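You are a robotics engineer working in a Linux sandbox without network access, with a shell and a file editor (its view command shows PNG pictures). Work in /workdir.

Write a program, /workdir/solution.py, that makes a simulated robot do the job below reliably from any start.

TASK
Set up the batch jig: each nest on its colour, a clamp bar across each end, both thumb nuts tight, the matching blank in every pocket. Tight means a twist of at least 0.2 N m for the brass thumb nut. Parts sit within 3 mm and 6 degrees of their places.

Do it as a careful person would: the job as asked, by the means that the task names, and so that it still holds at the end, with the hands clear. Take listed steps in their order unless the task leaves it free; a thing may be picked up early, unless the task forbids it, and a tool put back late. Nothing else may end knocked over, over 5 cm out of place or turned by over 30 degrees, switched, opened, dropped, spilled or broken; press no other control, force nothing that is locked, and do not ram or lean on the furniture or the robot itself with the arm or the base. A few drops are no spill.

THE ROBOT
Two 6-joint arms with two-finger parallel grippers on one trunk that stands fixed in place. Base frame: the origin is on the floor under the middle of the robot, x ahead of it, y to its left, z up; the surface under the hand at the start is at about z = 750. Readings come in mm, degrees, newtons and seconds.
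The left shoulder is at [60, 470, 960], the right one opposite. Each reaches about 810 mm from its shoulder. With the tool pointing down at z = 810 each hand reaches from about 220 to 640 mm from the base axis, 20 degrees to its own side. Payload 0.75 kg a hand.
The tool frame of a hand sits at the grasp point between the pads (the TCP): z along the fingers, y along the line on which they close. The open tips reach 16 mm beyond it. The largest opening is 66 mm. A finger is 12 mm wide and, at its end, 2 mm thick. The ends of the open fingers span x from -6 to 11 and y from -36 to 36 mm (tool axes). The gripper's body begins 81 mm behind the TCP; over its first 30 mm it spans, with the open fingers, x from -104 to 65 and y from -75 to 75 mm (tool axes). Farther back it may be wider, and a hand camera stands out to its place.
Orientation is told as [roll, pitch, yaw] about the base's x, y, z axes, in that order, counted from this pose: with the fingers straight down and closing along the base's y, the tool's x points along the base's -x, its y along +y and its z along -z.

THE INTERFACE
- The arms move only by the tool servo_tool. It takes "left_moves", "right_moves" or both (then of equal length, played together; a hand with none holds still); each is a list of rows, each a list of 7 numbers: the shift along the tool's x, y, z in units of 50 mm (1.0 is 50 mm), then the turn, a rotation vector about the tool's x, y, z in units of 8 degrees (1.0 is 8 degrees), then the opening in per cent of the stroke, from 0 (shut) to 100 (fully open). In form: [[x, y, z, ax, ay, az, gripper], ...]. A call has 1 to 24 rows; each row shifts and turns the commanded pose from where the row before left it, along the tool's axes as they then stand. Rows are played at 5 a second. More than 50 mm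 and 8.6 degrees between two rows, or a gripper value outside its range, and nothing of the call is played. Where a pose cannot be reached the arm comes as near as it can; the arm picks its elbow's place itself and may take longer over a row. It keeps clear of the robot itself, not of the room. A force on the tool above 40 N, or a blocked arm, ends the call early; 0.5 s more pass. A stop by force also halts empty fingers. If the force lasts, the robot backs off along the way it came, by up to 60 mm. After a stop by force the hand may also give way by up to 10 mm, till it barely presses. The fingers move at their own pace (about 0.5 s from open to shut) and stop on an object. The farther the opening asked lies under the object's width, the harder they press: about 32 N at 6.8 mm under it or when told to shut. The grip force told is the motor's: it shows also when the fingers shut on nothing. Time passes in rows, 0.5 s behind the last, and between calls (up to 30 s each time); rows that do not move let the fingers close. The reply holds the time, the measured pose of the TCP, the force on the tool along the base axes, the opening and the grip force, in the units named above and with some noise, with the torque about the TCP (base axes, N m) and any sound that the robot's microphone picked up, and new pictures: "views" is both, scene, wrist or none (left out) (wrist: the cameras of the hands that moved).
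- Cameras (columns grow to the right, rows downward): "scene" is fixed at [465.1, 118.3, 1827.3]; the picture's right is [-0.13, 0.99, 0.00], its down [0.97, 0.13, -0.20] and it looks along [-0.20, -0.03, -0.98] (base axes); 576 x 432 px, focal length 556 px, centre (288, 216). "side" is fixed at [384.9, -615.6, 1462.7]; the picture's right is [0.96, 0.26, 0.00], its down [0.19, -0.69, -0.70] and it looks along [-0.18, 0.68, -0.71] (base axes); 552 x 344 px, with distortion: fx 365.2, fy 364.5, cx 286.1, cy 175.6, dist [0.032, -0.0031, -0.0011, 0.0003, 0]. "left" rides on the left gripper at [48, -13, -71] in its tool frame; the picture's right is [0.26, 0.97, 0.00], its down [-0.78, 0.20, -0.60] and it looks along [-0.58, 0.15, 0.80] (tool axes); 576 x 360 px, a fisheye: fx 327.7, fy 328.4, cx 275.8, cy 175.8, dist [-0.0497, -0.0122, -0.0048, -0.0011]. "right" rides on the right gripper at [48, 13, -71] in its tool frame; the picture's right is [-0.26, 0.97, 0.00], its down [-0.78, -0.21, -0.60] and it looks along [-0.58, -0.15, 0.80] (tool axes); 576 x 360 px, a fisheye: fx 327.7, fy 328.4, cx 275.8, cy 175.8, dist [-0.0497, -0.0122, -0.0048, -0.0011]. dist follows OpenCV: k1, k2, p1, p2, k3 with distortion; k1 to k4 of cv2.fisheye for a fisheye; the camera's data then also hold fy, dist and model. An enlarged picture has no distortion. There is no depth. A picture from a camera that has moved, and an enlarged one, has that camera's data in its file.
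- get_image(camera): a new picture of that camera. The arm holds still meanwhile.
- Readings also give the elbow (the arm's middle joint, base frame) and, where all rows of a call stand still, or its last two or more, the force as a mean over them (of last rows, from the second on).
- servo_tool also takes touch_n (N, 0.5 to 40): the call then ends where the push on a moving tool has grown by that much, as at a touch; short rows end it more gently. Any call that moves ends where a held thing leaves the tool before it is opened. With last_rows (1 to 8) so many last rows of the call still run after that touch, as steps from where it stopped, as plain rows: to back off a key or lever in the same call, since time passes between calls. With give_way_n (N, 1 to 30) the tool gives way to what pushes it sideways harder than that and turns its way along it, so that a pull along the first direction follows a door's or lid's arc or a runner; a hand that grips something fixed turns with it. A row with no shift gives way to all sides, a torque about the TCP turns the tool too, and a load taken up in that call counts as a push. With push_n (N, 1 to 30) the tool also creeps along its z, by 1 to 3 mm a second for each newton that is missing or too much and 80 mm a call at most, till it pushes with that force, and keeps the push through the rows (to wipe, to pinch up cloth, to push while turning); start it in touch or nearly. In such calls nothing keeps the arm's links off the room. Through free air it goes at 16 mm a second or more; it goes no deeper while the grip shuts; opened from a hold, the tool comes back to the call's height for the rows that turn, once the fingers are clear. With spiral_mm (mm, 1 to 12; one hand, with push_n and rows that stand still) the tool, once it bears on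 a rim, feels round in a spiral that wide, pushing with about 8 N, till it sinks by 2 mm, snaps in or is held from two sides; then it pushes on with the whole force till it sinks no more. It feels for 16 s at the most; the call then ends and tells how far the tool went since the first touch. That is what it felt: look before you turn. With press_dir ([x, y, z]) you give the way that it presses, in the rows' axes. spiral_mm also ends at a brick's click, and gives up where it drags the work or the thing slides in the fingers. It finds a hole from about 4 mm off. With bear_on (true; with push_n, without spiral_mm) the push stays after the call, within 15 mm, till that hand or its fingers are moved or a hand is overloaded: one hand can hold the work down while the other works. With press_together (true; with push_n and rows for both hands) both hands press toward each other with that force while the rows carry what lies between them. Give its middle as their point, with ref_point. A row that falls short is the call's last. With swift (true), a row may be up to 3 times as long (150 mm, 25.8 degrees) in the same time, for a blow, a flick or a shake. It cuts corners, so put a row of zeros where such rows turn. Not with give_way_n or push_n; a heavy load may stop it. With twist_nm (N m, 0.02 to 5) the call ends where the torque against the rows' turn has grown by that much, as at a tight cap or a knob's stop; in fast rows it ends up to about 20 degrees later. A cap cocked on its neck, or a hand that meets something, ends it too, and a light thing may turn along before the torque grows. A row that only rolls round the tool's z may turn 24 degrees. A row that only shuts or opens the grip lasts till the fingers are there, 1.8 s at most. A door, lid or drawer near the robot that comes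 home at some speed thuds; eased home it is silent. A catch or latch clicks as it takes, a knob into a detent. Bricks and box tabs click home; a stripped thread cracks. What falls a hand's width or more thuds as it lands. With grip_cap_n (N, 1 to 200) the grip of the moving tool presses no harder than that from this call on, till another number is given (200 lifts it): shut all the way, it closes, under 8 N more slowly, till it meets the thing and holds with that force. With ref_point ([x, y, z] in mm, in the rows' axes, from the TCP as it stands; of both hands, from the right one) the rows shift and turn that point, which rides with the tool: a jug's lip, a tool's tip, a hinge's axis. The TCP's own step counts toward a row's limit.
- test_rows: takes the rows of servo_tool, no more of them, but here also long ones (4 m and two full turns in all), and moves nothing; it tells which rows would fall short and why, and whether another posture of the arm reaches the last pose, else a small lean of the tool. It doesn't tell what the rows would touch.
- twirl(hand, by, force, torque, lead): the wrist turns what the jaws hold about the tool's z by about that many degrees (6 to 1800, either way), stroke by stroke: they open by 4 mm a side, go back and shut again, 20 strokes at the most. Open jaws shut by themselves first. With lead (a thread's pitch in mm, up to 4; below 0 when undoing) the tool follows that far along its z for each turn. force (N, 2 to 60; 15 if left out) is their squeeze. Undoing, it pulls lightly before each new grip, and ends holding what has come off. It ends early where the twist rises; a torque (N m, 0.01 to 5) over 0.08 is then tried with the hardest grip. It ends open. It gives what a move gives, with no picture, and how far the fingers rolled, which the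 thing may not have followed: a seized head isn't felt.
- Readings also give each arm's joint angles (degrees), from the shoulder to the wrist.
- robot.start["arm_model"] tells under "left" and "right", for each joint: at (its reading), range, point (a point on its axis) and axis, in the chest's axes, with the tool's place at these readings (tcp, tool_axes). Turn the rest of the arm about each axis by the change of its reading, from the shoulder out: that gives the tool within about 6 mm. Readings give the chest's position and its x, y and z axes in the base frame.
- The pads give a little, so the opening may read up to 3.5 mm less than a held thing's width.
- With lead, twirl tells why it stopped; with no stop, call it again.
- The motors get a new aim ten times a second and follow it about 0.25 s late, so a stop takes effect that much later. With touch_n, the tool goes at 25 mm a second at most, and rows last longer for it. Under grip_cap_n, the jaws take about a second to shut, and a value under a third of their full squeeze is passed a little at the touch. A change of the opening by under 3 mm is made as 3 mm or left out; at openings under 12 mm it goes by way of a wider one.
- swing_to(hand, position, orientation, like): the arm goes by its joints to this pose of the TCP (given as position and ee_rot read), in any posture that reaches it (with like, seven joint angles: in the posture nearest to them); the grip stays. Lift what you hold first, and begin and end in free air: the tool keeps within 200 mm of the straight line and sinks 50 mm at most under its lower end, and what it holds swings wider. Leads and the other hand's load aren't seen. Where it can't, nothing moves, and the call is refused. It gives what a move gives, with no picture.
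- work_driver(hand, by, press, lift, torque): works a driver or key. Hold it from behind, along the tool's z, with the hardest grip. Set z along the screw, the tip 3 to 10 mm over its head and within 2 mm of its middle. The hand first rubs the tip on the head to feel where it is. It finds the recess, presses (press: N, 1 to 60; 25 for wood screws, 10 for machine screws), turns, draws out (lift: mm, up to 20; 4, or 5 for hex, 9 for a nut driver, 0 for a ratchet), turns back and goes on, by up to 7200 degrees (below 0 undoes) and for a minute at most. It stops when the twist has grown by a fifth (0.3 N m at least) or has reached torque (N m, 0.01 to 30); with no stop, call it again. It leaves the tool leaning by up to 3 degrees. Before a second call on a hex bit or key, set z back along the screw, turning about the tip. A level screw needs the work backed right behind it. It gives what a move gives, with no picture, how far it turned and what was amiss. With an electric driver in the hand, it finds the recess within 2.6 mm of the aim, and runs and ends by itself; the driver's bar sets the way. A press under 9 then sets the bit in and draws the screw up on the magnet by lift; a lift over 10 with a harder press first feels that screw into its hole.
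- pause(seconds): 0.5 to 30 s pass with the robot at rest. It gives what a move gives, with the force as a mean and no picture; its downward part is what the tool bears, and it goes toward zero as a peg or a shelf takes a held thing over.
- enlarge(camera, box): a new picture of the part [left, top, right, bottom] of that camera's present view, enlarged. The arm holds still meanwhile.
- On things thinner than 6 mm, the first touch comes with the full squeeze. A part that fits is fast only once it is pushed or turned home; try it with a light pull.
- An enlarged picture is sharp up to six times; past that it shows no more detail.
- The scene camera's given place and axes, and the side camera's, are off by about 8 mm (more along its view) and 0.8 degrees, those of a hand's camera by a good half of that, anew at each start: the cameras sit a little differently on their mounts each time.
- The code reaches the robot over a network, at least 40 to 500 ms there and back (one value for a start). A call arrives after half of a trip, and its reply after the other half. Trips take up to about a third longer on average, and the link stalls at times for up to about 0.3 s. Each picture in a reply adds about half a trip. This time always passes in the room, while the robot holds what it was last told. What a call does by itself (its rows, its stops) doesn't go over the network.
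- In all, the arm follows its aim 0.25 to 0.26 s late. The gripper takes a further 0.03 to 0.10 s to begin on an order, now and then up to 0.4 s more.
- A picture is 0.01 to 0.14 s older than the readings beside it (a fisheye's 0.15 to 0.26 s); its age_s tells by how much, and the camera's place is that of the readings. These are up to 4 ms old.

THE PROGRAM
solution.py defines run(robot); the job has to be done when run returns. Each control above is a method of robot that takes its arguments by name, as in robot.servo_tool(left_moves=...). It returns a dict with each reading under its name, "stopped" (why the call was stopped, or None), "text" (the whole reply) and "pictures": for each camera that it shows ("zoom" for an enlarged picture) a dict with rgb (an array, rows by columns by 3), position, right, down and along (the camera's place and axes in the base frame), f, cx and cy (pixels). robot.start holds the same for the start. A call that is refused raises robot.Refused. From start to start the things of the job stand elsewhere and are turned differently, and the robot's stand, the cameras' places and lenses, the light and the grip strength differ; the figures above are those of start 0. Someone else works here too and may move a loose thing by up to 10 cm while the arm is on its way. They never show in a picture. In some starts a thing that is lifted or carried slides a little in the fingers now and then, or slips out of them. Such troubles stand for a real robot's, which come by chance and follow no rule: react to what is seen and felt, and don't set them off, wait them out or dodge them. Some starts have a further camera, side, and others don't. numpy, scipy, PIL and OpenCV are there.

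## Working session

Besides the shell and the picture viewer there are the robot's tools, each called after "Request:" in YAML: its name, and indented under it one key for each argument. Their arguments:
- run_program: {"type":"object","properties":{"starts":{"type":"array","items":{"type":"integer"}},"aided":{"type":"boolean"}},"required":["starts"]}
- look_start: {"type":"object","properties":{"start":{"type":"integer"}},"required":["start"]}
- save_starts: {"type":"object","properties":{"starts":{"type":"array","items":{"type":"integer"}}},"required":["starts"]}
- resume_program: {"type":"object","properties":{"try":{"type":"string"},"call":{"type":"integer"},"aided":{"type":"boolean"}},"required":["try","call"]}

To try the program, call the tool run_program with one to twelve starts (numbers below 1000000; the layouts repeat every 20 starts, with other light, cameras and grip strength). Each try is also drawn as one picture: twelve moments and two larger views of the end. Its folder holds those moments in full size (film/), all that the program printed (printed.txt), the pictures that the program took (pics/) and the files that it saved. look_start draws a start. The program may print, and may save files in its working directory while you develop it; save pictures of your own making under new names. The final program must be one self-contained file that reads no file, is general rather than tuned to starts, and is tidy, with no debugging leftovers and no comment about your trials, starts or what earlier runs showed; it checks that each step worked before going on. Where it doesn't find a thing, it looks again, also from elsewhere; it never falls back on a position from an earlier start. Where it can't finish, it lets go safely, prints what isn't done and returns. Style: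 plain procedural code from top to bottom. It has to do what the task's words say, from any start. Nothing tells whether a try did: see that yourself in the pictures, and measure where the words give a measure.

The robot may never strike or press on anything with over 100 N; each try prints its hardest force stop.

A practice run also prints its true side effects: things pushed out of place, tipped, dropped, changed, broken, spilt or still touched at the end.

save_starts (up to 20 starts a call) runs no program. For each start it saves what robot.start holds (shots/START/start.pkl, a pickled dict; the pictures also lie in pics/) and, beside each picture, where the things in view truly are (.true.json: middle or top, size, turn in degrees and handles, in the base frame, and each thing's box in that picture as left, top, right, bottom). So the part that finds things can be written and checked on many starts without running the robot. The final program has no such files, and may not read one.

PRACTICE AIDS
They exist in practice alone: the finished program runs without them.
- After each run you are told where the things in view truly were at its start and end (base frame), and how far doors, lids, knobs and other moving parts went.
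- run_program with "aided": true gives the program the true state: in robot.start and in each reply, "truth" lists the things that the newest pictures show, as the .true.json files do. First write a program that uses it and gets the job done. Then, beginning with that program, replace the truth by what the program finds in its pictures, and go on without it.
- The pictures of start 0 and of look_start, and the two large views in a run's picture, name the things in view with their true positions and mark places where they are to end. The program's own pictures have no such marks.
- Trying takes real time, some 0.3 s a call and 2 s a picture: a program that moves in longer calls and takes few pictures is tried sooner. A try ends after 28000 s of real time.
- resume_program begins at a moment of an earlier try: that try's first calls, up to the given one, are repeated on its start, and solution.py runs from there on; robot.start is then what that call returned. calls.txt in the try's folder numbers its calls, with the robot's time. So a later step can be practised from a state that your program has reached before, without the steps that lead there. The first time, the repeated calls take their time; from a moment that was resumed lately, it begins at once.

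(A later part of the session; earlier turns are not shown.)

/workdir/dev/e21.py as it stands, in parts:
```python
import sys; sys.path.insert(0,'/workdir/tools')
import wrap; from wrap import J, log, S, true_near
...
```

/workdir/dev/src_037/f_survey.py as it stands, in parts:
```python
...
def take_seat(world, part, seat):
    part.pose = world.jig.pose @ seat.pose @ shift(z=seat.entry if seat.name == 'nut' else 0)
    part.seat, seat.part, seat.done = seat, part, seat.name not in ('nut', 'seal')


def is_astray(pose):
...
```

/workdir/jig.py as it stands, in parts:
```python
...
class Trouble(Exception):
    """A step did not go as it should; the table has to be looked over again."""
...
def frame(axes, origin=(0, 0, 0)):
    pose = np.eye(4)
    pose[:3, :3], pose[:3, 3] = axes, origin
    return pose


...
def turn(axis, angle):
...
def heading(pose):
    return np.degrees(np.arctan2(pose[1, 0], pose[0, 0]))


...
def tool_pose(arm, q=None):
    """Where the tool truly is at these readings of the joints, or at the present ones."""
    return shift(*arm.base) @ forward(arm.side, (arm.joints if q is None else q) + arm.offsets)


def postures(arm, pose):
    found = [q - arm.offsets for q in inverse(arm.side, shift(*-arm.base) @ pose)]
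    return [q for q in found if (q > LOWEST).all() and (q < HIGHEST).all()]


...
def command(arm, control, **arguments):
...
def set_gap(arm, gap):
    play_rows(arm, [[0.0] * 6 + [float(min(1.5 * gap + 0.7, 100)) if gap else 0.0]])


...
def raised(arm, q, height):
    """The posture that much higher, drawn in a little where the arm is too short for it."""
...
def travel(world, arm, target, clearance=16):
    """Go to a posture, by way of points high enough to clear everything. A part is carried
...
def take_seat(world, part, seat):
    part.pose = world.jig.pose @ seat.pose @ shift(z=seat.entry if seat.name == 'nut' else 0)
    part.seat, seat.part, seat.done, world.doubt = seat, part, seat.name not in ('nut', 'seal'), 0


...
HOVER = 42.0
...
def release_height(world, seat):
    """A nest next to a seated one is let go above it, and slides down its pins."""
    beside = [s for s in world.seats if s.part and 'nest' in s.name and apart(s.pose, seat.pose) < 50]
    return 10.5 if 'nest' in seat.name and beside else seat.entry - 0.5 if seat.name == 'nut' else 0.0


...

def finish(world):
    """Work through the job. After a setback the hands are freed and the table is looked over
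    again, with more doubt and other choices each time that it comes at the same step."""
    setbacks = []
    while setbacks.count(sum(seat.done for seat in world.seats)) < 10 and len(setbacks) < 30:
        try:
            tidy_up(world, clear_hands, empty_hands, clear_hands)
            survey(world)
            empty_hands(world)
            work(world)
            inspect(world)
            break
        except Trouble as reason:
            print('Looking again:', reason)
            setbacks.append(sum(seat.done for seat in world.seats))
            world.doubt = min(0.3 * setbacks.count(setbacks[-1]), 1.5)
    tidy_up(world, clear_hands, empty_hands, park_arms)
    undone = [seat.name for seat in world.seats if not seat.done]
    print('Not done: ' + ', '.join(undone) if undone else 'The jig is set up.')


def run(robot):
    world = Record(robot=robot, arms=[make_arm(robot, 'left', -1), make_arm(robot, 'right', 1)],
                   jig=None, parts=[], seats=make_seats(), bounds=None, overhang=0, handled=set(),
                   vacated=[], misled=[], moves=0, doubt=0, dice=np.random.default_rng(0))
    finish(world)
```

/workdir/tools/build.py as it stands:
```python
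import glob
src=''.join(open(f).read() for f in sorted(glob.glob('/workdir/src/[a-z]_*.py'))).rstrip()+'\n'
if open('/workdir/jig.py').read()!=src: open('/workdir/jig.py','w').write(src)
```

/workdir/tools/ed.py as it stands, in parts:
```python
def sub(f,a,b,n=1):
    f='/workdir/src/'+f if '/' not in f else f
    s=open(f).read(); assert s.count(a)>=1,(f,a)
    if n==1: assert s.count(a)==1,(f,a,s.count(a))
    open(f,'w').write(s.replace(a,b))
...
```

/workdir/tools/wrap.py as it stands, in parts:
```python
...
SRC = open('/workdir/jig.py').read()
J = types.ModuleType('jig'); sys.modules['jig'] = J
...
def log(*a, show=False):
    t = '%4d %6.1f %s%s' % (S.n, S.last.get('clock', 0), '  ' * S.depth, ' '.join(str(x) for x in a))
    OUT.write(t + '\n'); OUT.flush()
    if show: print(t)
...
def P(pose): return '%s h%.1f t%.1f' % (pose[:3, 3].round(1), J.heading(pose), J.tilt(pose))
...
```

```bash
cd /workdir/tools; python - <<'E'
import sys; sys.path.insert(0,'/workdir/tools')
from ed import *
sub('f_survey.py','''    part.seat, seat.part, seat.done, world.doubt = seat, part, seat.name not in ('nut', 'seal'), 0
''','''    part.seat, seat.part, seat.done = seat, part, seat.name not in ('nut', 'seal')
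    part.astray, world.doubt = False, 0
''')
E
python build.py; cat > /workdir/dev/e22.py <<'E'
import sys; sys.path.insert(0,'/workdir/tools')
import wrap; from wrap import J, log, S, true_near
import numpy as np
from jig import *
state=dict(rng=None,drops={})
insert0=J.insert
def insert(world,stance,seat):
    state['rng']=rng=state['rng'] or np.random.default_rng(int(abs(world.jig.pose[1,3])))
    key=(seat.name,seat.pose[0,3],seat.pose[1,3]); n=state['drops'][key]=state['drops'].get(key,0)+1
    if n>2: return insert0(world,stance,seat)
    arm=stance.arm; q1=raised(arm,stance.joints,HOVER+seat.entry-release_height(world,seat)-6); a=tool_pose(arm); e=tool_pose(arm,q1)
    for _ in range(50):
        t=rng.uniform(.55,1); d=(heading(e@inv(a))+180)%360-180
        pose=frame((turn('z',-(1-t)*d+rng.normal(0,5))@e)[:3,:3],np.r_[(1-t)*a[:2,3]+t*e[:2,3]+rng.normal(0,[14,10]),e[2,3]+4])
        Q=[q for q in postures(arm,pose) if abs(q-q1).max()<70]
        if Q: break
    J.travel(world,arm,Q[0] if Q else q1); J.set_gap(arm,60); J.command(arm,world.robot.pause,seconds=1.0)
    log('DROPPED',arm.held.name,wrap.P(inv(world.jig.pose)@tool_pose(arm)@arm.hold))
    raise J.Trouble('DROP')
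J.insert=insert
seats0=J.make_seats
plan0=J.plan
def plan(world,seats):
    if seats[0].stage>2:
        for s in world.seats: s.done=True
        raise J.Trouble('ENOUGH')
    return plan0(world,seats)
J.plan=plan; J.inspect=lambda w:None
src=wrap.SRC[wrap.SRC.index('def finish('):wrap.SRC.index('def run(')].replace('< 30','< 60').replace("setbacks.append(sum(seat.done for seat in world.seats))","if str(reason)=='DROP': setbacks.clear()\n            setbacks.append(sum(seat.done for seat in world.seats))")
exec(src,J.__dict__)
run=wrap.run
E
cp /workdir/dev/e22.py /workdir/solution.py
```

```text
(no output)
```

Request:
run_program:
  starts: [19,12,13,5,2,7]
  aided: true

```text
start 19: the program ran to its end; ended at 4811 s after 3009 calls; force stops 0; side effects: none; picture: runs/039_start19/film.png
truly, at the start (base frame, mm): jig plate middle [490.0, -10.0, 771.0], turned -90.0 degrees; red nest middle [442.0, 235.0, 755.0], turned 4.0 degrees; brass seal middle [362.0, -44.0, 762.0], turned -93.0 degrees; brass seal middle [403.0, -365.0, 762.0], turned -108.0 degrees; brass seal middle [499.0, -528.0, 762.0], turned 42.0 degrees; blue nest middle [458.0, 321.0, 755.0], turned 6.0 degrees; aluminium cube middle [347.0, 72.0, 762.0], turned 130.0 degrees; aluminium cube middle [427.0, -199.0, 762.0], turned -32.0 degrees; aluminium cube middle [364.0, -218.0, 762.0], turned 3.0 degrees; green nest middle [462.0, 163.0, 755.0], turned -1.0 degrees; copper hexagon middle [367.0, -438.0, 762.0], turned 172.0 degrees; copper hexagon middle [449.0, -272.0, 762.0], turned -14.0 degrees; copper hexagon middle [541.0, -196.0, 762.0], turned 100.0 degrees; clamp bar middle [510.0, -347.0, 755.0], turned -5.0 degrees; clamp bar middle [512.0, -390.0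, 755.0], turned -4.0 degrees; brass thumb nut middle [375.0, -148.0, 760.0], turned -62.0 degrees
truly, at the end (base frame, mm): jig plate middle [490.0, -10.0, 771.0], turned -90.0 degrees; red nest middle [445.0, -10.0, 769.0], turned -90.0 degrees; brass seal middle [492.0, -164.0, 762.0], turned -109.0 degrees; brass seal middle [403.0, -365.0, 762.0], turned -108.0 degrees; brass seal middle [499.0, -528.0, 762.0], turned 42.0 degrees; blue nest middle [458.0, 321.0, 755.0], turned 6.0 degrees; aluminium cube middle [347.0, 72.0, 762.0], turned 130.0 degrees; aluminium cube middle [427.0, -199.0, 762.0], turned -32.0 degrees; aluminium cube middle [364.0, -218.0, 762.0], turned 3.0 degrees; green nest middle [525.0, 9.0, 785.0], turned -82.0 degrees; copper hexagon middle [367.0, -438.0, 762.0], turned 172.0 degrees; copper hexagon middle [449.0, -272.0, 762.0], turned -14.0 degrees; copper hexagon middle [541.0, -196.0, 762.0], turned 100.0 degrees; clamp bar middle [510.0, -347.0, 755.0], turned -5.0 degrees; clamp bar middle [512.0, -390.0, 755.0], turned -4.0 degrees; brass thumb nut middle [375.0, -148.0, 760.0], turned -62.0 degrees
3003 4810.8 END done 1/16 real 4926s cpu 1209s

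start 12: the program ran to its end; ended at 3652 s after 2579 calls; force stops 0; side effects: jig bar0 is still touched; picture: runs/039_start12/film.png
truly, at the start (base frame, mm): jig plate middle [313.0, 148.0, 771.0], turned -88.0 degrees; red nest middle [320.0, 375.0, 755.0], turned -2.0 degrees; brass seal middle [206.0, -155.0, 762.0], turned -154.0 degrees; brass seal middle [392.0, -138.0, 762.0], turned -176.0 degrees; brass seal middle [227.0, -257.0, 762.0], turned 129.0 degrees; blue nest middle [320.0, 447.0, 755.0], turned 4.0 degrees; aluminium cube middle [391.0, -22.0, 762.0], turned -9.0 degrees; aluminium cube middle [345.0, -36.0, 762.0], turned 109.0 degrees; aluminium cube middle [224.0, -50.0, 762.0], turned -29.0 degrees; green nest middle [320.0, 312.0, 755.0], turned 0.0 degrees; copper hexagon middle [299.0, -76.0, 762.0], turned -84.0 degrees; copper hexagon middle [292.0, -7.0, 762.0], turned -66.0 degrees; copper hexagon middle [378.0, -87.0, 762.0], turned 149.0 degrees; clamp bar middle [358.0, -184.0, 755.0], turned 3.0 degrees; clamp bar middle [355.0, -249.0, 755.0], turned 150.0 degrees; brass thumb nut middle [293.0, -127.0, 760.0], turned 175.0 degrees
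truly, at the end (base frame, mm): jig plate middle [313.0, 148.0, 771.0], turned -88.0 degrees; red nest middle [268.0, 146.0, 769.0], turned -88.0 degrees; brass seal middle [206.0, -155.0, 762.0], turned -154.0 degrees; brass seal middle [392.0, -138.0, 762.0], turned -176.0 degrees; brass seal middle [227.0, -257.0, 762.0], turned 129.0 degrees; blue nest middle [303.0, 167.0, 784.0], turned -88.0 degrees; aluminium cube middle [315.0, -275.0, 762.0], turned 46.0 degrees; aluminium cube middle [267.0, -202.0, 762.0], turned 136.0 degrees; aluminium cube middle [376.0, -312.0, 762.0], turned -45.0 degrees; green nest middle [355.0, 196.0, 769.0], turned -88.0 degrees; copper hexagon middle [299.0, -76.0, 762.0], turned -84.0 degrees; copper hexagon middle [416.0, -237.0, 762.0], turned -89.0 degrees; copper hexagon middle [378.0, -87.0, 762.0], turned 149.0 degrees; clamp bar middle [81.0, 70.0, 145.0], turned 159.0 degrees; clamp bar middle [177.0, 138.0, 756.0], turned -167.0 degrees; brass thumb nut middle [293.0, -127.0, 760.0], turned 175.0 degrees
2579 3651.7 END done 3/16 real 5046s cpu 902s

start 13: the program ran to its end; ended at 2043 s after 1669 calls; force stops 0; side effects: none; picture: runs/039_start13/film.png
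truly, at the start (base frame, mm): jig plate middle [440.0, 90.0, 771.0], turned -90.0 degrees; red nest middle [405.0, 323.0, 755.0], turned 0.0 degrees; brass seal middle [318.0, 192.0, 762.0], turned 24.0 degrees; brass seal middle [329.0, -121.0, 762.0], turned 106.0 degrees; brass seal middle [310.0, 20.0, 762.0], turned 130.0 degrees; blue nest middle [426.0, 408.0, 755.0], turned -8.0 degrees; aluminium cube middle [324.0, -222.0, 762.0], turned 94.0 degrees; aluminium cube middle [495.0, -112.0, 762.0], turned -103.0 degrees; aluminium cube middle [507.0, -352.0, 762.0], turned 45.0 degrees; green nest middle [442.0, 251.0, 755.0], turned 2.0 degrees; copper hexagon middle [389.0, -104.0, 762.0], turned -128.0 degrees; copper hexagon middle [321.0, -35.0, 762.0], turned -159.0 degrees; copper hexagon middle [388.0, -165.0, 762.0], turned 125.0 degrees; clamp bar middle [457.0, -242.0, 755.0], turned 3.0 degrees; clamp bar middle [378.0, -387.0, 755.0], turned -82.0 degrees; brass thumb nut middle [482.0, -189.0, 760.0], turned 84.0 degrees
truly, at the end (base frame, mm): jig plate middle [440.0, 90.0, 771.0], turned -90.0 degrees; red nest middle [391.0, 53.0, 769.0], turned 85.0 degrees; brass seal middle [317.0, 192.0, 762.0], turned 25.0 degrees; brass seal middle [422.0, -149.0, 762.0], turned 115.0 degrees; brass seal middle [412.0, -219.0, 762.0], turned 52.0 degrees; blue nest middle [441.0, 90.0, 769.0], turned 90.0 degrees; aluminium cube middle [324.0, -222.0, 762.0], turned 94.0 degrees; aluminium cube middle [495.0, -112.0, 762.0], turned -103.0 degrees; aluminium cube middle [507.0, -352.0, 762.0], turned 45.0 degrees; green nest middle [486.0, 90.0, 769.0], turned -90.0 degrees; copper hexagon middle [389.0, -104.0, 762.0], turned -128.0 degrees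; copper hexagon middle [398.0, 237.0, 762.0], turned -29.0 degrees; copper hexagon middle [388.0, -165.0, 762.0], turned 125.0 degrees; clamp bar middle [345.0, 162.0, 755.0], turned 93.0 degrees; clamp bar middle [440.0, 6.0, 779.0], turned 0.0 degrees; brass thumb nut middle [482.0, -189.0, 760.0], turned 84.0 degrees
1669 2043.1 END done 4/16 real 2672s cpu 513s

start 5: the program ran to its end; ended at 2114 s after 1194 calls; force stops 0; side effects: none; picture: runs/039_start5/film.png
truly, at the start (base frame, mm): jig plate middle [540.0, 40.0, 771.0], turned -90.0 degrees; red nest middle [528.0, 290.0, 755.0], turned 1.0 degrees; brass seal middle [546.0, -190.0, 762.0], turned 145.0 degrees; brass seal middle [415.0, 142.0, 762.0], turned -108.0 degrees; brass seal middle [467.0, -175.0, 762.0], turned 37.0 degrees; blue nest middle [502.0, 377.0, 755.0], turned 176.0 degrees; aluminium cube middle [415.0, -17.0, 762.0], turned -13.0 degrees; aluminium cube middle [439.0, -274.0, 762.0], turned -36.0 degrees; aluminium cube middle [413.0, 57.0, 762.0], turned -11.0 degrees; green nest middle [511.0, 209.0, 755.0], turned -1.0 degrees; copper hexagon middle [583.0, -486.0, 762.0], turned 24.0 degrees; copper hexagon middle [399.0, -95.0, 762.0], turned 166.0 degrees; copper hexagon middle [494.0, -246.0, 762.0], turned -3.0 degrees; clamp bar middle [526.0, -332.0, 755.0], turned -5.0 degrees; clamp bar middle [465.0, -388.0, 755.0], turned -179.0 degrees; brass thumb nut middle [414.0, -174.0, 760.0], turned -156.0 degrees
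truly, at the end (base frame, mm): jig plate middle [540.0, 40.0, 771.0], turned -90.0 degrees; red nest middle [502.0, 99.0, 782.0], turned 68.0 degrees; brass seal middle [546.0, -190.0, 762.0], turned 145.0 degrees; brass seal middle [415.0, 142.0, 762.0], turned -108.0 degrees; brass seal middle [467.0, -175.0, 762.0], turned 37.0 degrees; blue nest middle [502.0, 377.0, 755.0], turned 176.0 degrees; aluminium cube middle [415.0, -17.0, 762.0], turned -13.0 degrees; aluminium cube middle [439.0, -274.0, 762.0], turned -36.0 degrees; aluminium cube middle [413.0, 57.0, 762.0], turned -11.0 degrees; green nest middle [585.0, 40.0, 769.0], turned 90.0 degrees; copper hexagon middle [583.0, -486.0, 762.0], turned 24.0 degrees; copper hexagon middle [399.0, -95.0, 762.0], turned 166.0 degrees; copper hexagon middle [494.0, -246.0, 762.0], turned -3.0 degrees; clamp bar middle [526.0, -332.0, 755.0], turned -5.0 degrees; clamp bar middle [465.0, -388.0, 755.0], turned -179.0 degrees; brass thumb nut middle [414.0, -174.0, 760.0], turned -156.0 degrees
1192 2113.9 END done 1/16 real 2285s cpu 497s

start 2: the program ran to its end; ended at 555 s after 343 calls; force stops 0; side effects: none; picture: runs/039_start2/film.png
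truly, at the start (base frame, mm): jig plate middle [490.0, 190.0, 771.0], turned -90.0 degrees; red nest middle [472.0, 430.0, 755.0], turned 7.0 degrees; brass seal middle [356.0, 162.0, 762.0], turned -42.0 degrees; brass seal middle [415.0, -126.0, 762.0], turned -73.0 degrees; brass seal middle [485.0, -41.0, 762.0], turned 176.0 degrees; blue nest middle [468.0, 509.0, 755.0], turned -6.0 degrees; aluminium cube middle [429.0, -42.0, 762.0], turned 129.0 degrees; aluminium cube middle [480.0, -251.0, 762.0], turned 135.0 degrees; aluminium cube middle [363.0, 211.0, 762.0], turned -178.0 degrees; green nest middle [458.0, 349.0, 755.0], turned 2.0 degrees; copper hexagon middle [531.0, -43.0, 762.0], turned 94.0 degrees; copper hexagon middle [500.0, 14.0, 762.0], turned 37.0 degrees; copper hexagon middle [526.0, -277.0, 762.0], turned 96.0 degrees; clamp bar middle [519.0, -119.0, 755.0], turned -2.0 degrees; clamp bar middle [472.0, -182.0, 755.0], turned -8.0 degrees; brass thumb nut middle [380.0, 67.0, 760.0], turned -103.0 degrees
truly, at the end (base frame, mm): jig plate middle [490.0, 190.0, 771.0], turned -90.0 degrees; red nest middle [390.0, 201.0, 755.0], turned 90.0 degrees; brass seal middle [356.0, 162.0, 762.0], turned -43.0 degrees; brass seal middle [415.0, -126.0, 762.0], turned -73.0 degrees; brass seal middle [485.0, -41.0, 762.0], turned 176.0 degrees; blue nest middle [468.0, 509.0, 755.0], turned -6.0 degrees; aluminium cube middle [445.0, -209.0, 762.0], turned 180.0 degrees; aluminium cube middle [480.0, -251.0, 762.0], turned 135.0 degrees; aluminium cube middle [357.0, 212.0, 762.0], turned -180.0 degrees; green nest middle [588.0, 184.0, 763.0], turned -93.0 degrees; copper hexagon middle [531.0, -43.0, 762.0], turned 94.0 degrees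; copper hexagon middle [500.0, 14.0, 762.0], turned 37.0 degrees; copper hexagon middle [526.0, -277.0, 762.0], turned 96.0 degrees; clamp bar middle [519.0, -119.0, 755.0], turned -2.0 degrees; clamp bar middle [472.0, -182.0, 755.0], turned -8.0 degrees; brass thumb nut middle [514.0, 340.0, 760.0], turned -148.0 degrees
 343  555.3 END done 0/16 real 770s cpu 201s

start 7: the program ran to its end; ended at 1630 s after 987 calls; force stops 0; side effects: none; picture: runs/039_start7/film.png
truly, at the start (base frame, mm): jig plate middle [440.0, 40.0, 771.0], turned -90.0 degrees; red nest middle [419.0, 315.0, 755.0], turned 4.0 degrees; brass seal middle [391.0, -125.0, 762.0], turned 21.0 degrees; brass seal middle [513.0, -435.0, 762.0], turned -25.0 degrees; brass seal middle [452.0, -219.0, 762.0], turned -88.0 degrees; blue nest middle [387.0, 390.0, 755.0], turned 5.0 degrees; aluminium cube middle [421.0, -405.0, 762.0], turned -172.0 degrees; aluminium cube middle [309.0, -355.0, 762.0], turned 6.0 degrees; aluminium cube middle [377.0, -213.0, 762.0], turned 43.0 degrees; green nest middle [423.0, 217.0, 755.0], turned 1.0 degrees; copper hexagon middle [314.0, -164.0, 762.0], turned -22.0 degrees; copper hexagon middle [327.0, -63.0, 762.0], turned -151.0 degrees; copper hexagon middle [367.0, -408.0, 762.0], turned 76.0 degrees; clamp bar middle [461.0, -286.0, 755.0], turned -9.0 degrees; clamp bar middle [460.0, -349.0, 755.0], turned 18.0 degrees; brass thumb nut middle [314.0, -258.0, 760.0], turned -172.0 degrees
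truly, at the end (base frame, mm): jig plate middle [440.0, 40.0, 771.0], turned -90.0 degrees; red nest middle [395.0, 40.0, 769.0], turned -90.0 degrees; brass seal middle [391.0, -125.0, 762.0], turned 21.0 degrees; brass seal middle [513.0, -435.0, 762.0], turned -25.0 degrees; brass seal middle [452.0, -219.0, 762.0], turned -88.0 degrees; blue nest middle [387.0, 390.0, 755.0], turned 5.0 degrees; aluminium cube middle [421.0, -405.0, 762.0], turned -172.0 degrees; aluminium cube middle [309.0, -355.0, 762.0], turned 6.0 degrees; aluminium cube middle [377.0, -213.0, 762.0], turned 43.0 degrees; green nest middle [534.0, 31.0, 763.0], turned 89.0 degrees; copper hexagon middle [314.0, -164.0, 762.0], turned -22.0 degrees; copper hexagon middle [467.0, -99.0, 762.0], turned -120.0 degrees; copper hexagon middle [367.0, -408.0, 762.0], turned 76.0 degrees; clamp bar middle [461.0, -286.0, 755.0], turned -9.0 degrees; clamp bar middle [460.0, -349.0, 755.0], turned 18.0 degrees; brass thumb nut middle [314.0, -258.0, 760.0], turned -172.0 degrees
 987 1629.9 END done 1/16 real 2018s cpu 446s
```

```bash
cd /workdir; cp dev/jig_037.py solution.py; for s in 2 7 5; do echo == $s; grep "PRINT\|DROPPED\|plan ->\|seat_sighting.*IN\|locate ->" runs/039_start$s/log.txt | cut -c1-170 | head -60; done
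```

```text
== 2
  66   96.0 plan -> green nest SEAT [ 0. 45.] cost 0.34 | ('left', 0, 0) q [ 31.  52.  60.  -0.  66. -59.] 
  71  110.5   locate -> False [452.2 351.3 750.9] h2.8 t0.2 true [487.0, 340.0] z750.0 yaw 2.0 tilt 0 
  71  110.5 plan -> green nest SEAT [ 0. 45.] cost 2.38 | ('left', -8, -24) q [ 36.  60.  45.  -7.  79. -53.] 
  75  114.8   locate -> True [452.1 351.3 750.6] h2.8 t0.2 true [487.0, 340.0] z750.0 yaw 2.0 tilt 0 
  88  133.1   DROPPED green nest [-35.9  49.5  78.5] h8.0 t0.2
  88  133.1 PRINT Looking again: DROP
 104  143.6 plan -> red nest SEAT [  0. -45.] cost 0.46 | ('left', 0, 0) q [ 37.  39.  88.  -0.  53. -54.] 
 108  163.9   locate -> True [484.3 443.8 750. ] h7.1 t0.5 true [472.0, 430.0] z750.0 yaw 7.0 tilt 0 
 119  178.6   DROPPED red nest [-64.9 -27.6  81.4] h41.4 t0.1
 119  178.6 PRINT Looking again: DROP
 139  206.8 plan -> red nest STAGE [466.9 391.3 750. ] h0.0 t0.0 cost 1.20 | ('left', 0, -24) q [ 14.  28. 113.  -0.  39.  13.] (0 calls 2.0s)
 143  215.1   locate -> True [475.4 269.9 783.1] h-48.7 t10.8 true [464.0, 255.0] z764.0 yaw -49.0 tilt 11 
 162  239.0 plan -> red nest SEAT [  0. -45.] cost 0.69 | ('left', 0, 0) q [ 36.  38.  89.  -0.  52. 125.] 
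 166  242.5   locate -> True [467.9 393.1 749.8] h0.6 t0.5 true [456.0, 379.0] z750.0 yaw 0.0 tilt 0 
 176  257.5   DROPPED red nest [ -8.7 -48.9  85.6] h168.0 t0.7
 176  257.5 PRINT Looking again: DROP
 192  267.6 PRINT Looking again: no red nest can be found and brought to its place
 205  292.5 PRINT Looking again: no red nest can be found and brought to its place
 218  317.5 PRINT Looking again: no red nest can be found and brought to its place
 231  342.3 plan -> cube STAGE [ 454.9 -196.7  750. ] h90.0 t0.0 cost 0.61 | ('right', 8, 0) q [ 30.  34.  96.  13.  45. -62.] (0 calls 5.2s)
 235  367.7   locate -> True [440.7 -29.4 750.2] h39.4 t0.5 true [429.0, -42.0] z750.0 yaw 129.0 tilt 0 
 250  385.8 plan -> nut STAGE [526.9 355.3 750. ] h-45.0 t0.0 cost 0.18 | ('left', 8, 0) q [ 14.  35.  97.   6.  41. -36.] (0 calls 6.6s)
 258  403.1   locate -> True [392.8  80.9 749. ] h-2.4 t0.2 true [380.0, 67.0] z750.0 yaw -103.0 tilt 0 
 273  423.2 PRINT Looking again: no red nest can be found and brought to its place
 289  437.4 PRINT Looking again: no red nest can be found and brought to its place
 302  462.1 PRINT Looking again: no red nest can be found and brought to its place
 315  486.1 PRINT Looking again: no red nest can be found and brought to its place
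 328  510.5 PRINT Looking again: no red nest can be found and brought to its place
 341  534.1 PRINT Looking again: no red nest can be found and brought to its place
 343  555.3 PRINT Not done: red nest, green nest, blue nest, bar, bar, nut, nut, seal, seal, seal, hexagon, hexagon, hexagon, cube, cube, cube
== 7
  67  102.1 plan -> green nest SEAT [ 0. 45.] cost 0.39 | ('left', -8, 0) q [ 45.  61.  44.   1.  68. 135.] 
  72  116.1   locate -> True [409.6 206.5 752. ] h1.4 t0.1 true [423.0, 217.0] z750.0 yaw 1.0 tilt 0 
  85  133.5   DROPPED green nest [-72.5  17.8  84.8] h142.3 t0.7
  85  133.5 PRINT Looking again: DROP
 111  172.2     seat_sighting -> green nest score 0.29 share 0.41 lie [ 0.66  1.17  1.24  0.05 -0.01 -0.45] IN true [457.0, 111.0] z764.0 yaw 53.0 tilt 46 
 185  303.2 plan -> green nest STAGE [370.7 201.3 750. ] h30.0 t0.0 cost 1.59 | ('left', -8, -24) q [34. 35. 99.  4. 49. 59.] (0 calls 2.3s)
 190  315.1   locate -> True [446.9 101.9 773.9] h-126.6 t8.3 true [457.0, 111.0] z764.0 yaw 53.0 tilt 46 
 195  321.6 PRINT Looking again: the fingers missed the green nest
 297  499.0 plan -> red nest SEAT [  0. -45.] cost 0.64 | ('left', 8, 0) q [ 53.  47.  71.   1.  54. -39.] 
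 302  508.8   locate -> True [405.1 305.7 751.7] h-175.3 t0.6 true [419.0, 315.0] z750.0 yaw 4.0 tilt 0 
 314  525.1   DROPPED red nest [-110.6  -30.9   81.4] h-35.1 t0.2
 314  525.1 PRINT Looking again: DROP
 335  554.5     seat_sighting -> green nest score 0.29 share 0.41 lie [ 0.89  1.34  0.76  0.33 -0.1  -0.58] IN true [456.0, 111.0] z764.0 yaw 53.0 tilt 90 
 413  694.5 plan -> red nest SEAT [  0. -45.] cost 3.76 | ('left', 8, -45) q [ 49.  41.  83.   2.  49. -43.] (0 calls 3.5s)
 418  707.3   locate -> True [387.4 155.8 755.8] h-146.6 t2.3 true [402.0, 167.0] z750.0 yaw 33.0 tilt 10 
 432  725.4   DROPPED red nest [-43.7 -55.9  76.6] h-28.5 t0.4
 432  725.4 PRINT Looking again: DROP
 458  767.3     seat_sighting -> green nest score 0.26 share 0.38 lie [0.48 2.05 0.52 0.4  0.68 0.18] IN true [456.0, 111.0] z764.0 yaw 53.0 tilt 90 
 536  908.0 plan -> red nest STAGE [382.7 225.3 750. ] h15.0 t0.0 cost 0.18 | ('left', 0, 0) q [ 37.  31. 106.  -5.  42.  53.] (0 calls 2.7s)
 541  920.5   locate -> True [361.6  75.3 765.6] h-115.9 t0.6 true [375.0, 86.0] z764.0 yaw 64.0 tilt 0 
 558  943.4 plan -> red nest SEAT [  0. -45.] cost 0.35 | ('left', -8, 0) q [ 52.  46.  73.   1.  53. 141.] 
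 562  947.6   locate -> True [381.3 226.  751.4] h15.2 t0.2 true [395.0, 236.0] z750.0 yaw -165.0 tilt 0 
 579  969.0 PRINT Looking again: something is in the way of the left hand
 616 1021.6     seat_sighting -> green nest score 0.27 share 0.40 lie [ 1.06  2.39  0.78  0.54 -0.68 -1.03] IN true [456.0, 111.0] z764.0 yaw 54.0 tilt 90 
 694 1160.8 plan -> red nest SEAT [  0. -45.] cost 0.70 | ('left', -8, 0) q [ 56.  58.  50. -10.  78. -31.] 
 699 1170.7   locate -> True [299.   57.6 751.6] h-89.8 t0.4 true [312.0, 69.0] z750.0 yaw 90.0 tilt 0 
 717 1192.0 PRINT Looking again: something is in the way of the left hand
 754 1244.7 plan -> green nest STAGE [382.7 237.3 750. ] h0.0 t0.0 cost 0.33 | ('left', 0, 0) q [ 36.  31. 108.  -5.  41.  37.] (0 calls 2.2s)
 758 1254.5   locate -> True [424.2 117.5 766. ] h-130.0 t0.6 true [437.0, 128.0] z764.0 yaw 50.0 tilt 180 
 775 1277.6 plan -> green nest SEAT [ 0. 45.] cost 1.07 | ('left', 8, 0) q [ 46.  62.  41.   1.  70. -44.] 
 779 1281.8   locate -> True [383.3 237.1 752.1] h-0.1 t0.3  
 789 1297.1   DROPPED green nest [ 7.6 46.2 79.1] h-10.2 t0.2
 789 1297.1 PRINT Looking again: DROP
 806 1307.4 plan -> red nest SEAT [  0. -45.] cost 0.34 | ('left', 8, 0) q [ 53.  47.  71.   1.  54. -39.] (0 calls 2.9s)
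 810 1329.7   locate -> True [298.4  57.7 751.6] h-90.0 t0.6 true [312.0, 69.0] z750.0 yaw -90.0 tilt 0 
 834 1356.4   seat_sighting -> red nest score 0.90 share 0.92 lie [-0.39  0.2  -0.66  0.37  0.39  0.3 ] IN true [395.0, 40.0] z764.0 yaw -90.0 tilt 0 
 834 1356.4 PRINT Looking again: no green nest can be found and brought to its place
 851 1367.0 PRINT Looking again: no green nest can be found and brought to its place
 865 1388.1 PRINT Looking again: no green nest can be found and brought to its place
 879 1408.8 PRINT Looking again: no green nest can be found and brought to its place
 893 1430.6 plan -> hexagon STAGE [ 454.7 -110.7  750. ] h120.0 t0.0 cost 0.35 | ('right', 0, 0) q [ 43.  51.  63.   1.  64. -78.] (0 calls 10.7s)
 897 1459.8   locate -> True [314.5 -75.  750.1] h88.7 t0.2 true [327.0, -63.0] z750.0 yaw -151.0 tilt 0 
 912 1477.8 PRINT Looking again: no green nest can be found and brought to its place
 929 1497.9 PRINT Looking again: no green nest can be found and brought to its place
 943 1526.1 PRINT Looking again: no green nest can be found and brought to its place
 957 1552.9 PRINT Looking again: no green nest can be found and brought to its place
 971 1578.9 PRINT Looking again: no green nest can be found and brought to its place
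 985 1605.6 PRINT Looking again: no green nest can be found and brought to its place
 987 1629.9 PRINT Not done: green nest, blue nest, bar, bar, nut, nut, seal, seal, seal, hexagon, hexagon, hexagon, cube, cube, cube
== 5
  67  103.8 plan -> green nest SEAT [ 0. 45.] cost 11.12 | ('left', 35, -45) q [ 27.  65.  42.  35.  60. -76.] 
  72  119.7   locate -> True [511.9 216.8 750.7] h-1.5 t0.2 true [511.0, 209.0] z750.0 yaw -1.0 tilt 0 
  85  139.8   DROPPED green nest [ 5.9 12.8 80.9] h10.2 t0.5
  85  139.8 PRINT Looking again: DROP
 106  171.7     seat_sighting -> green nest score 0.27 share 0.36 lie [ 1.47  2.18  1.2   1.63 -0.76 -0.49] IN true [543.0, 30.0] z764.0 yaw -74.0 tilt 37 
 106  171.7 plan -> green nest STAGE [520.4 217.4 750. ] h15.0 t0.0 cost 4.87 | ('left', 8, 0) q [32. 45. 78. -8. 51. 53.] (0 calls 1.6s)
 111  180.8   locate -> True [547.8  37.2 777.6] h-74.2 t36.4 true [543.0, 30.0] z764.0 yaw -74.0 tilt 37 
 127  202.5 plan -> green nest SEAT [ 0. 45.] cost 11.63 | ('left', -29, -70) q [ 26.  63.  45.  29.  61. 106.] (0 calls 1.7s)
 131  209.9   locate -> True [520.  216.8 751.3] h-164.4 t0.3 true [518.0, 209.0] z750.0 yaw 16.0 tilt 0 
 146  233.7   DROPPED green nest [ 4.3 30.  85.2] h177.4 t0.6
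 146  233.7 PRINT Looking again: DROP
 167  266.0 plan -> green nest STAGE [511.9 216.8 750. ] h-1.5 t0.0 cost 3.78 | ('left', -8, 0) q [29. 53. 63.  3. 71. 27.] 
 172  276.4   locate -> True [568.9  42.8 776.7] h90.0 t34.9 true [563.0, 36.0] z764.0 yaw -90.0 tilt 35 
 192  305.2 plan -> green nest SEAT [ 0. 45.] cost 11.61 | ('left', 35, -45) q [ 27.  65.  42.  35.  60. -76.] (0 calls 2.0s)
 196  312.5   locate -> True [511.3 217.3 750.8] h-2.2 t0.1 true [510.0, 210.0] z750.0 yaw 178.0 tilt 0 
 242  368.3   seat_sighting -> green nest score 0.92 share 0.94 lie [-1.63 -0.37  0.44 -0.18  0.14  0.01] IN true [585.0, 40.0] z764.0 yaw 90.0 tilt 0 
 242  368.3 plan -> red nest SEAT [  0. -45.] cost 0.69 | ('left', -16, 0) q [ 41.  58.  51.  13.  60. 126.] 
 248  376.0   locate -> True [531.9 296.3 750.8] h1.4 t0.6 true [528.0, 290.0] z750.0 yaw 1.0 tilt 0 
 262  395.4   DROPPED red nest [-60.6 -39.9  73.4] h155.7 t0.6
 262  395.4 PRINT Looking again: DROP
 287  434.5     seat_sighting -> red nest score 0.21 share 0.25 lie [ 0.52 -0.83  0.11 -0.84 -3.18 -1.66] IN true [502.0, 99.0] z764.0 yaw 68.0 tilt 44 
 364  577.9 PRINT Looking again: no red nest can be found and brought to its place
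 464  765.3 PRINT Looking again: no red nest can be found and brought to its place
 568  959.2 PRINT Looking again: no red nest can be found and brought to its place
 666 1135.1 PRINT Looking again: no red nest can be found and brought to its place
 698 1188.4     seat_sighting -> red nest score 0.19 share 0.27 lie [ 0.14 -1.56  0.18 -0.45 -2.98 -1.35] IN true [502.0, 99.0] z764.0 yaw 68.0 tilt 44 
 779 1343.1 PRINT Looking again: no red nest can be found and brought to its place
 884 1538.4 PRINT Looking again: no red nest can be found and brought to its place
 989 1735.3 PRINT Looking again: no red nest can be found and brought to its place
1027 1804.5     seat_sighting -> red nest score 0.18 share 0.23 lie [-1.06  0.3  -1.47 -1.87  3.56  0.29] IN true [502.0, 99.0] z764.0 yaw 68.0 tilt 44 
1089 1920.7 PRINT Looking again: no red nest can be found and brought to its place
1127 1989.6     seat_sighting -> red nest score 0.19 share 0.23 lie [-0.55  0.54 -3.34 -2.42  2.36  0.3 ] IN true [502.0, 99.0] z764.0 yaw 68.0 tilt 44 
1189 2106.4 PRINT Looking again: no red nest can be found and brought to its place
1192 2113.9 PRINT Not done: red nest, blue nest, bar, bar, nut, nut, seal, seal, seal, hexagon, hexagon, hexagon, cube, cube, cube
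```

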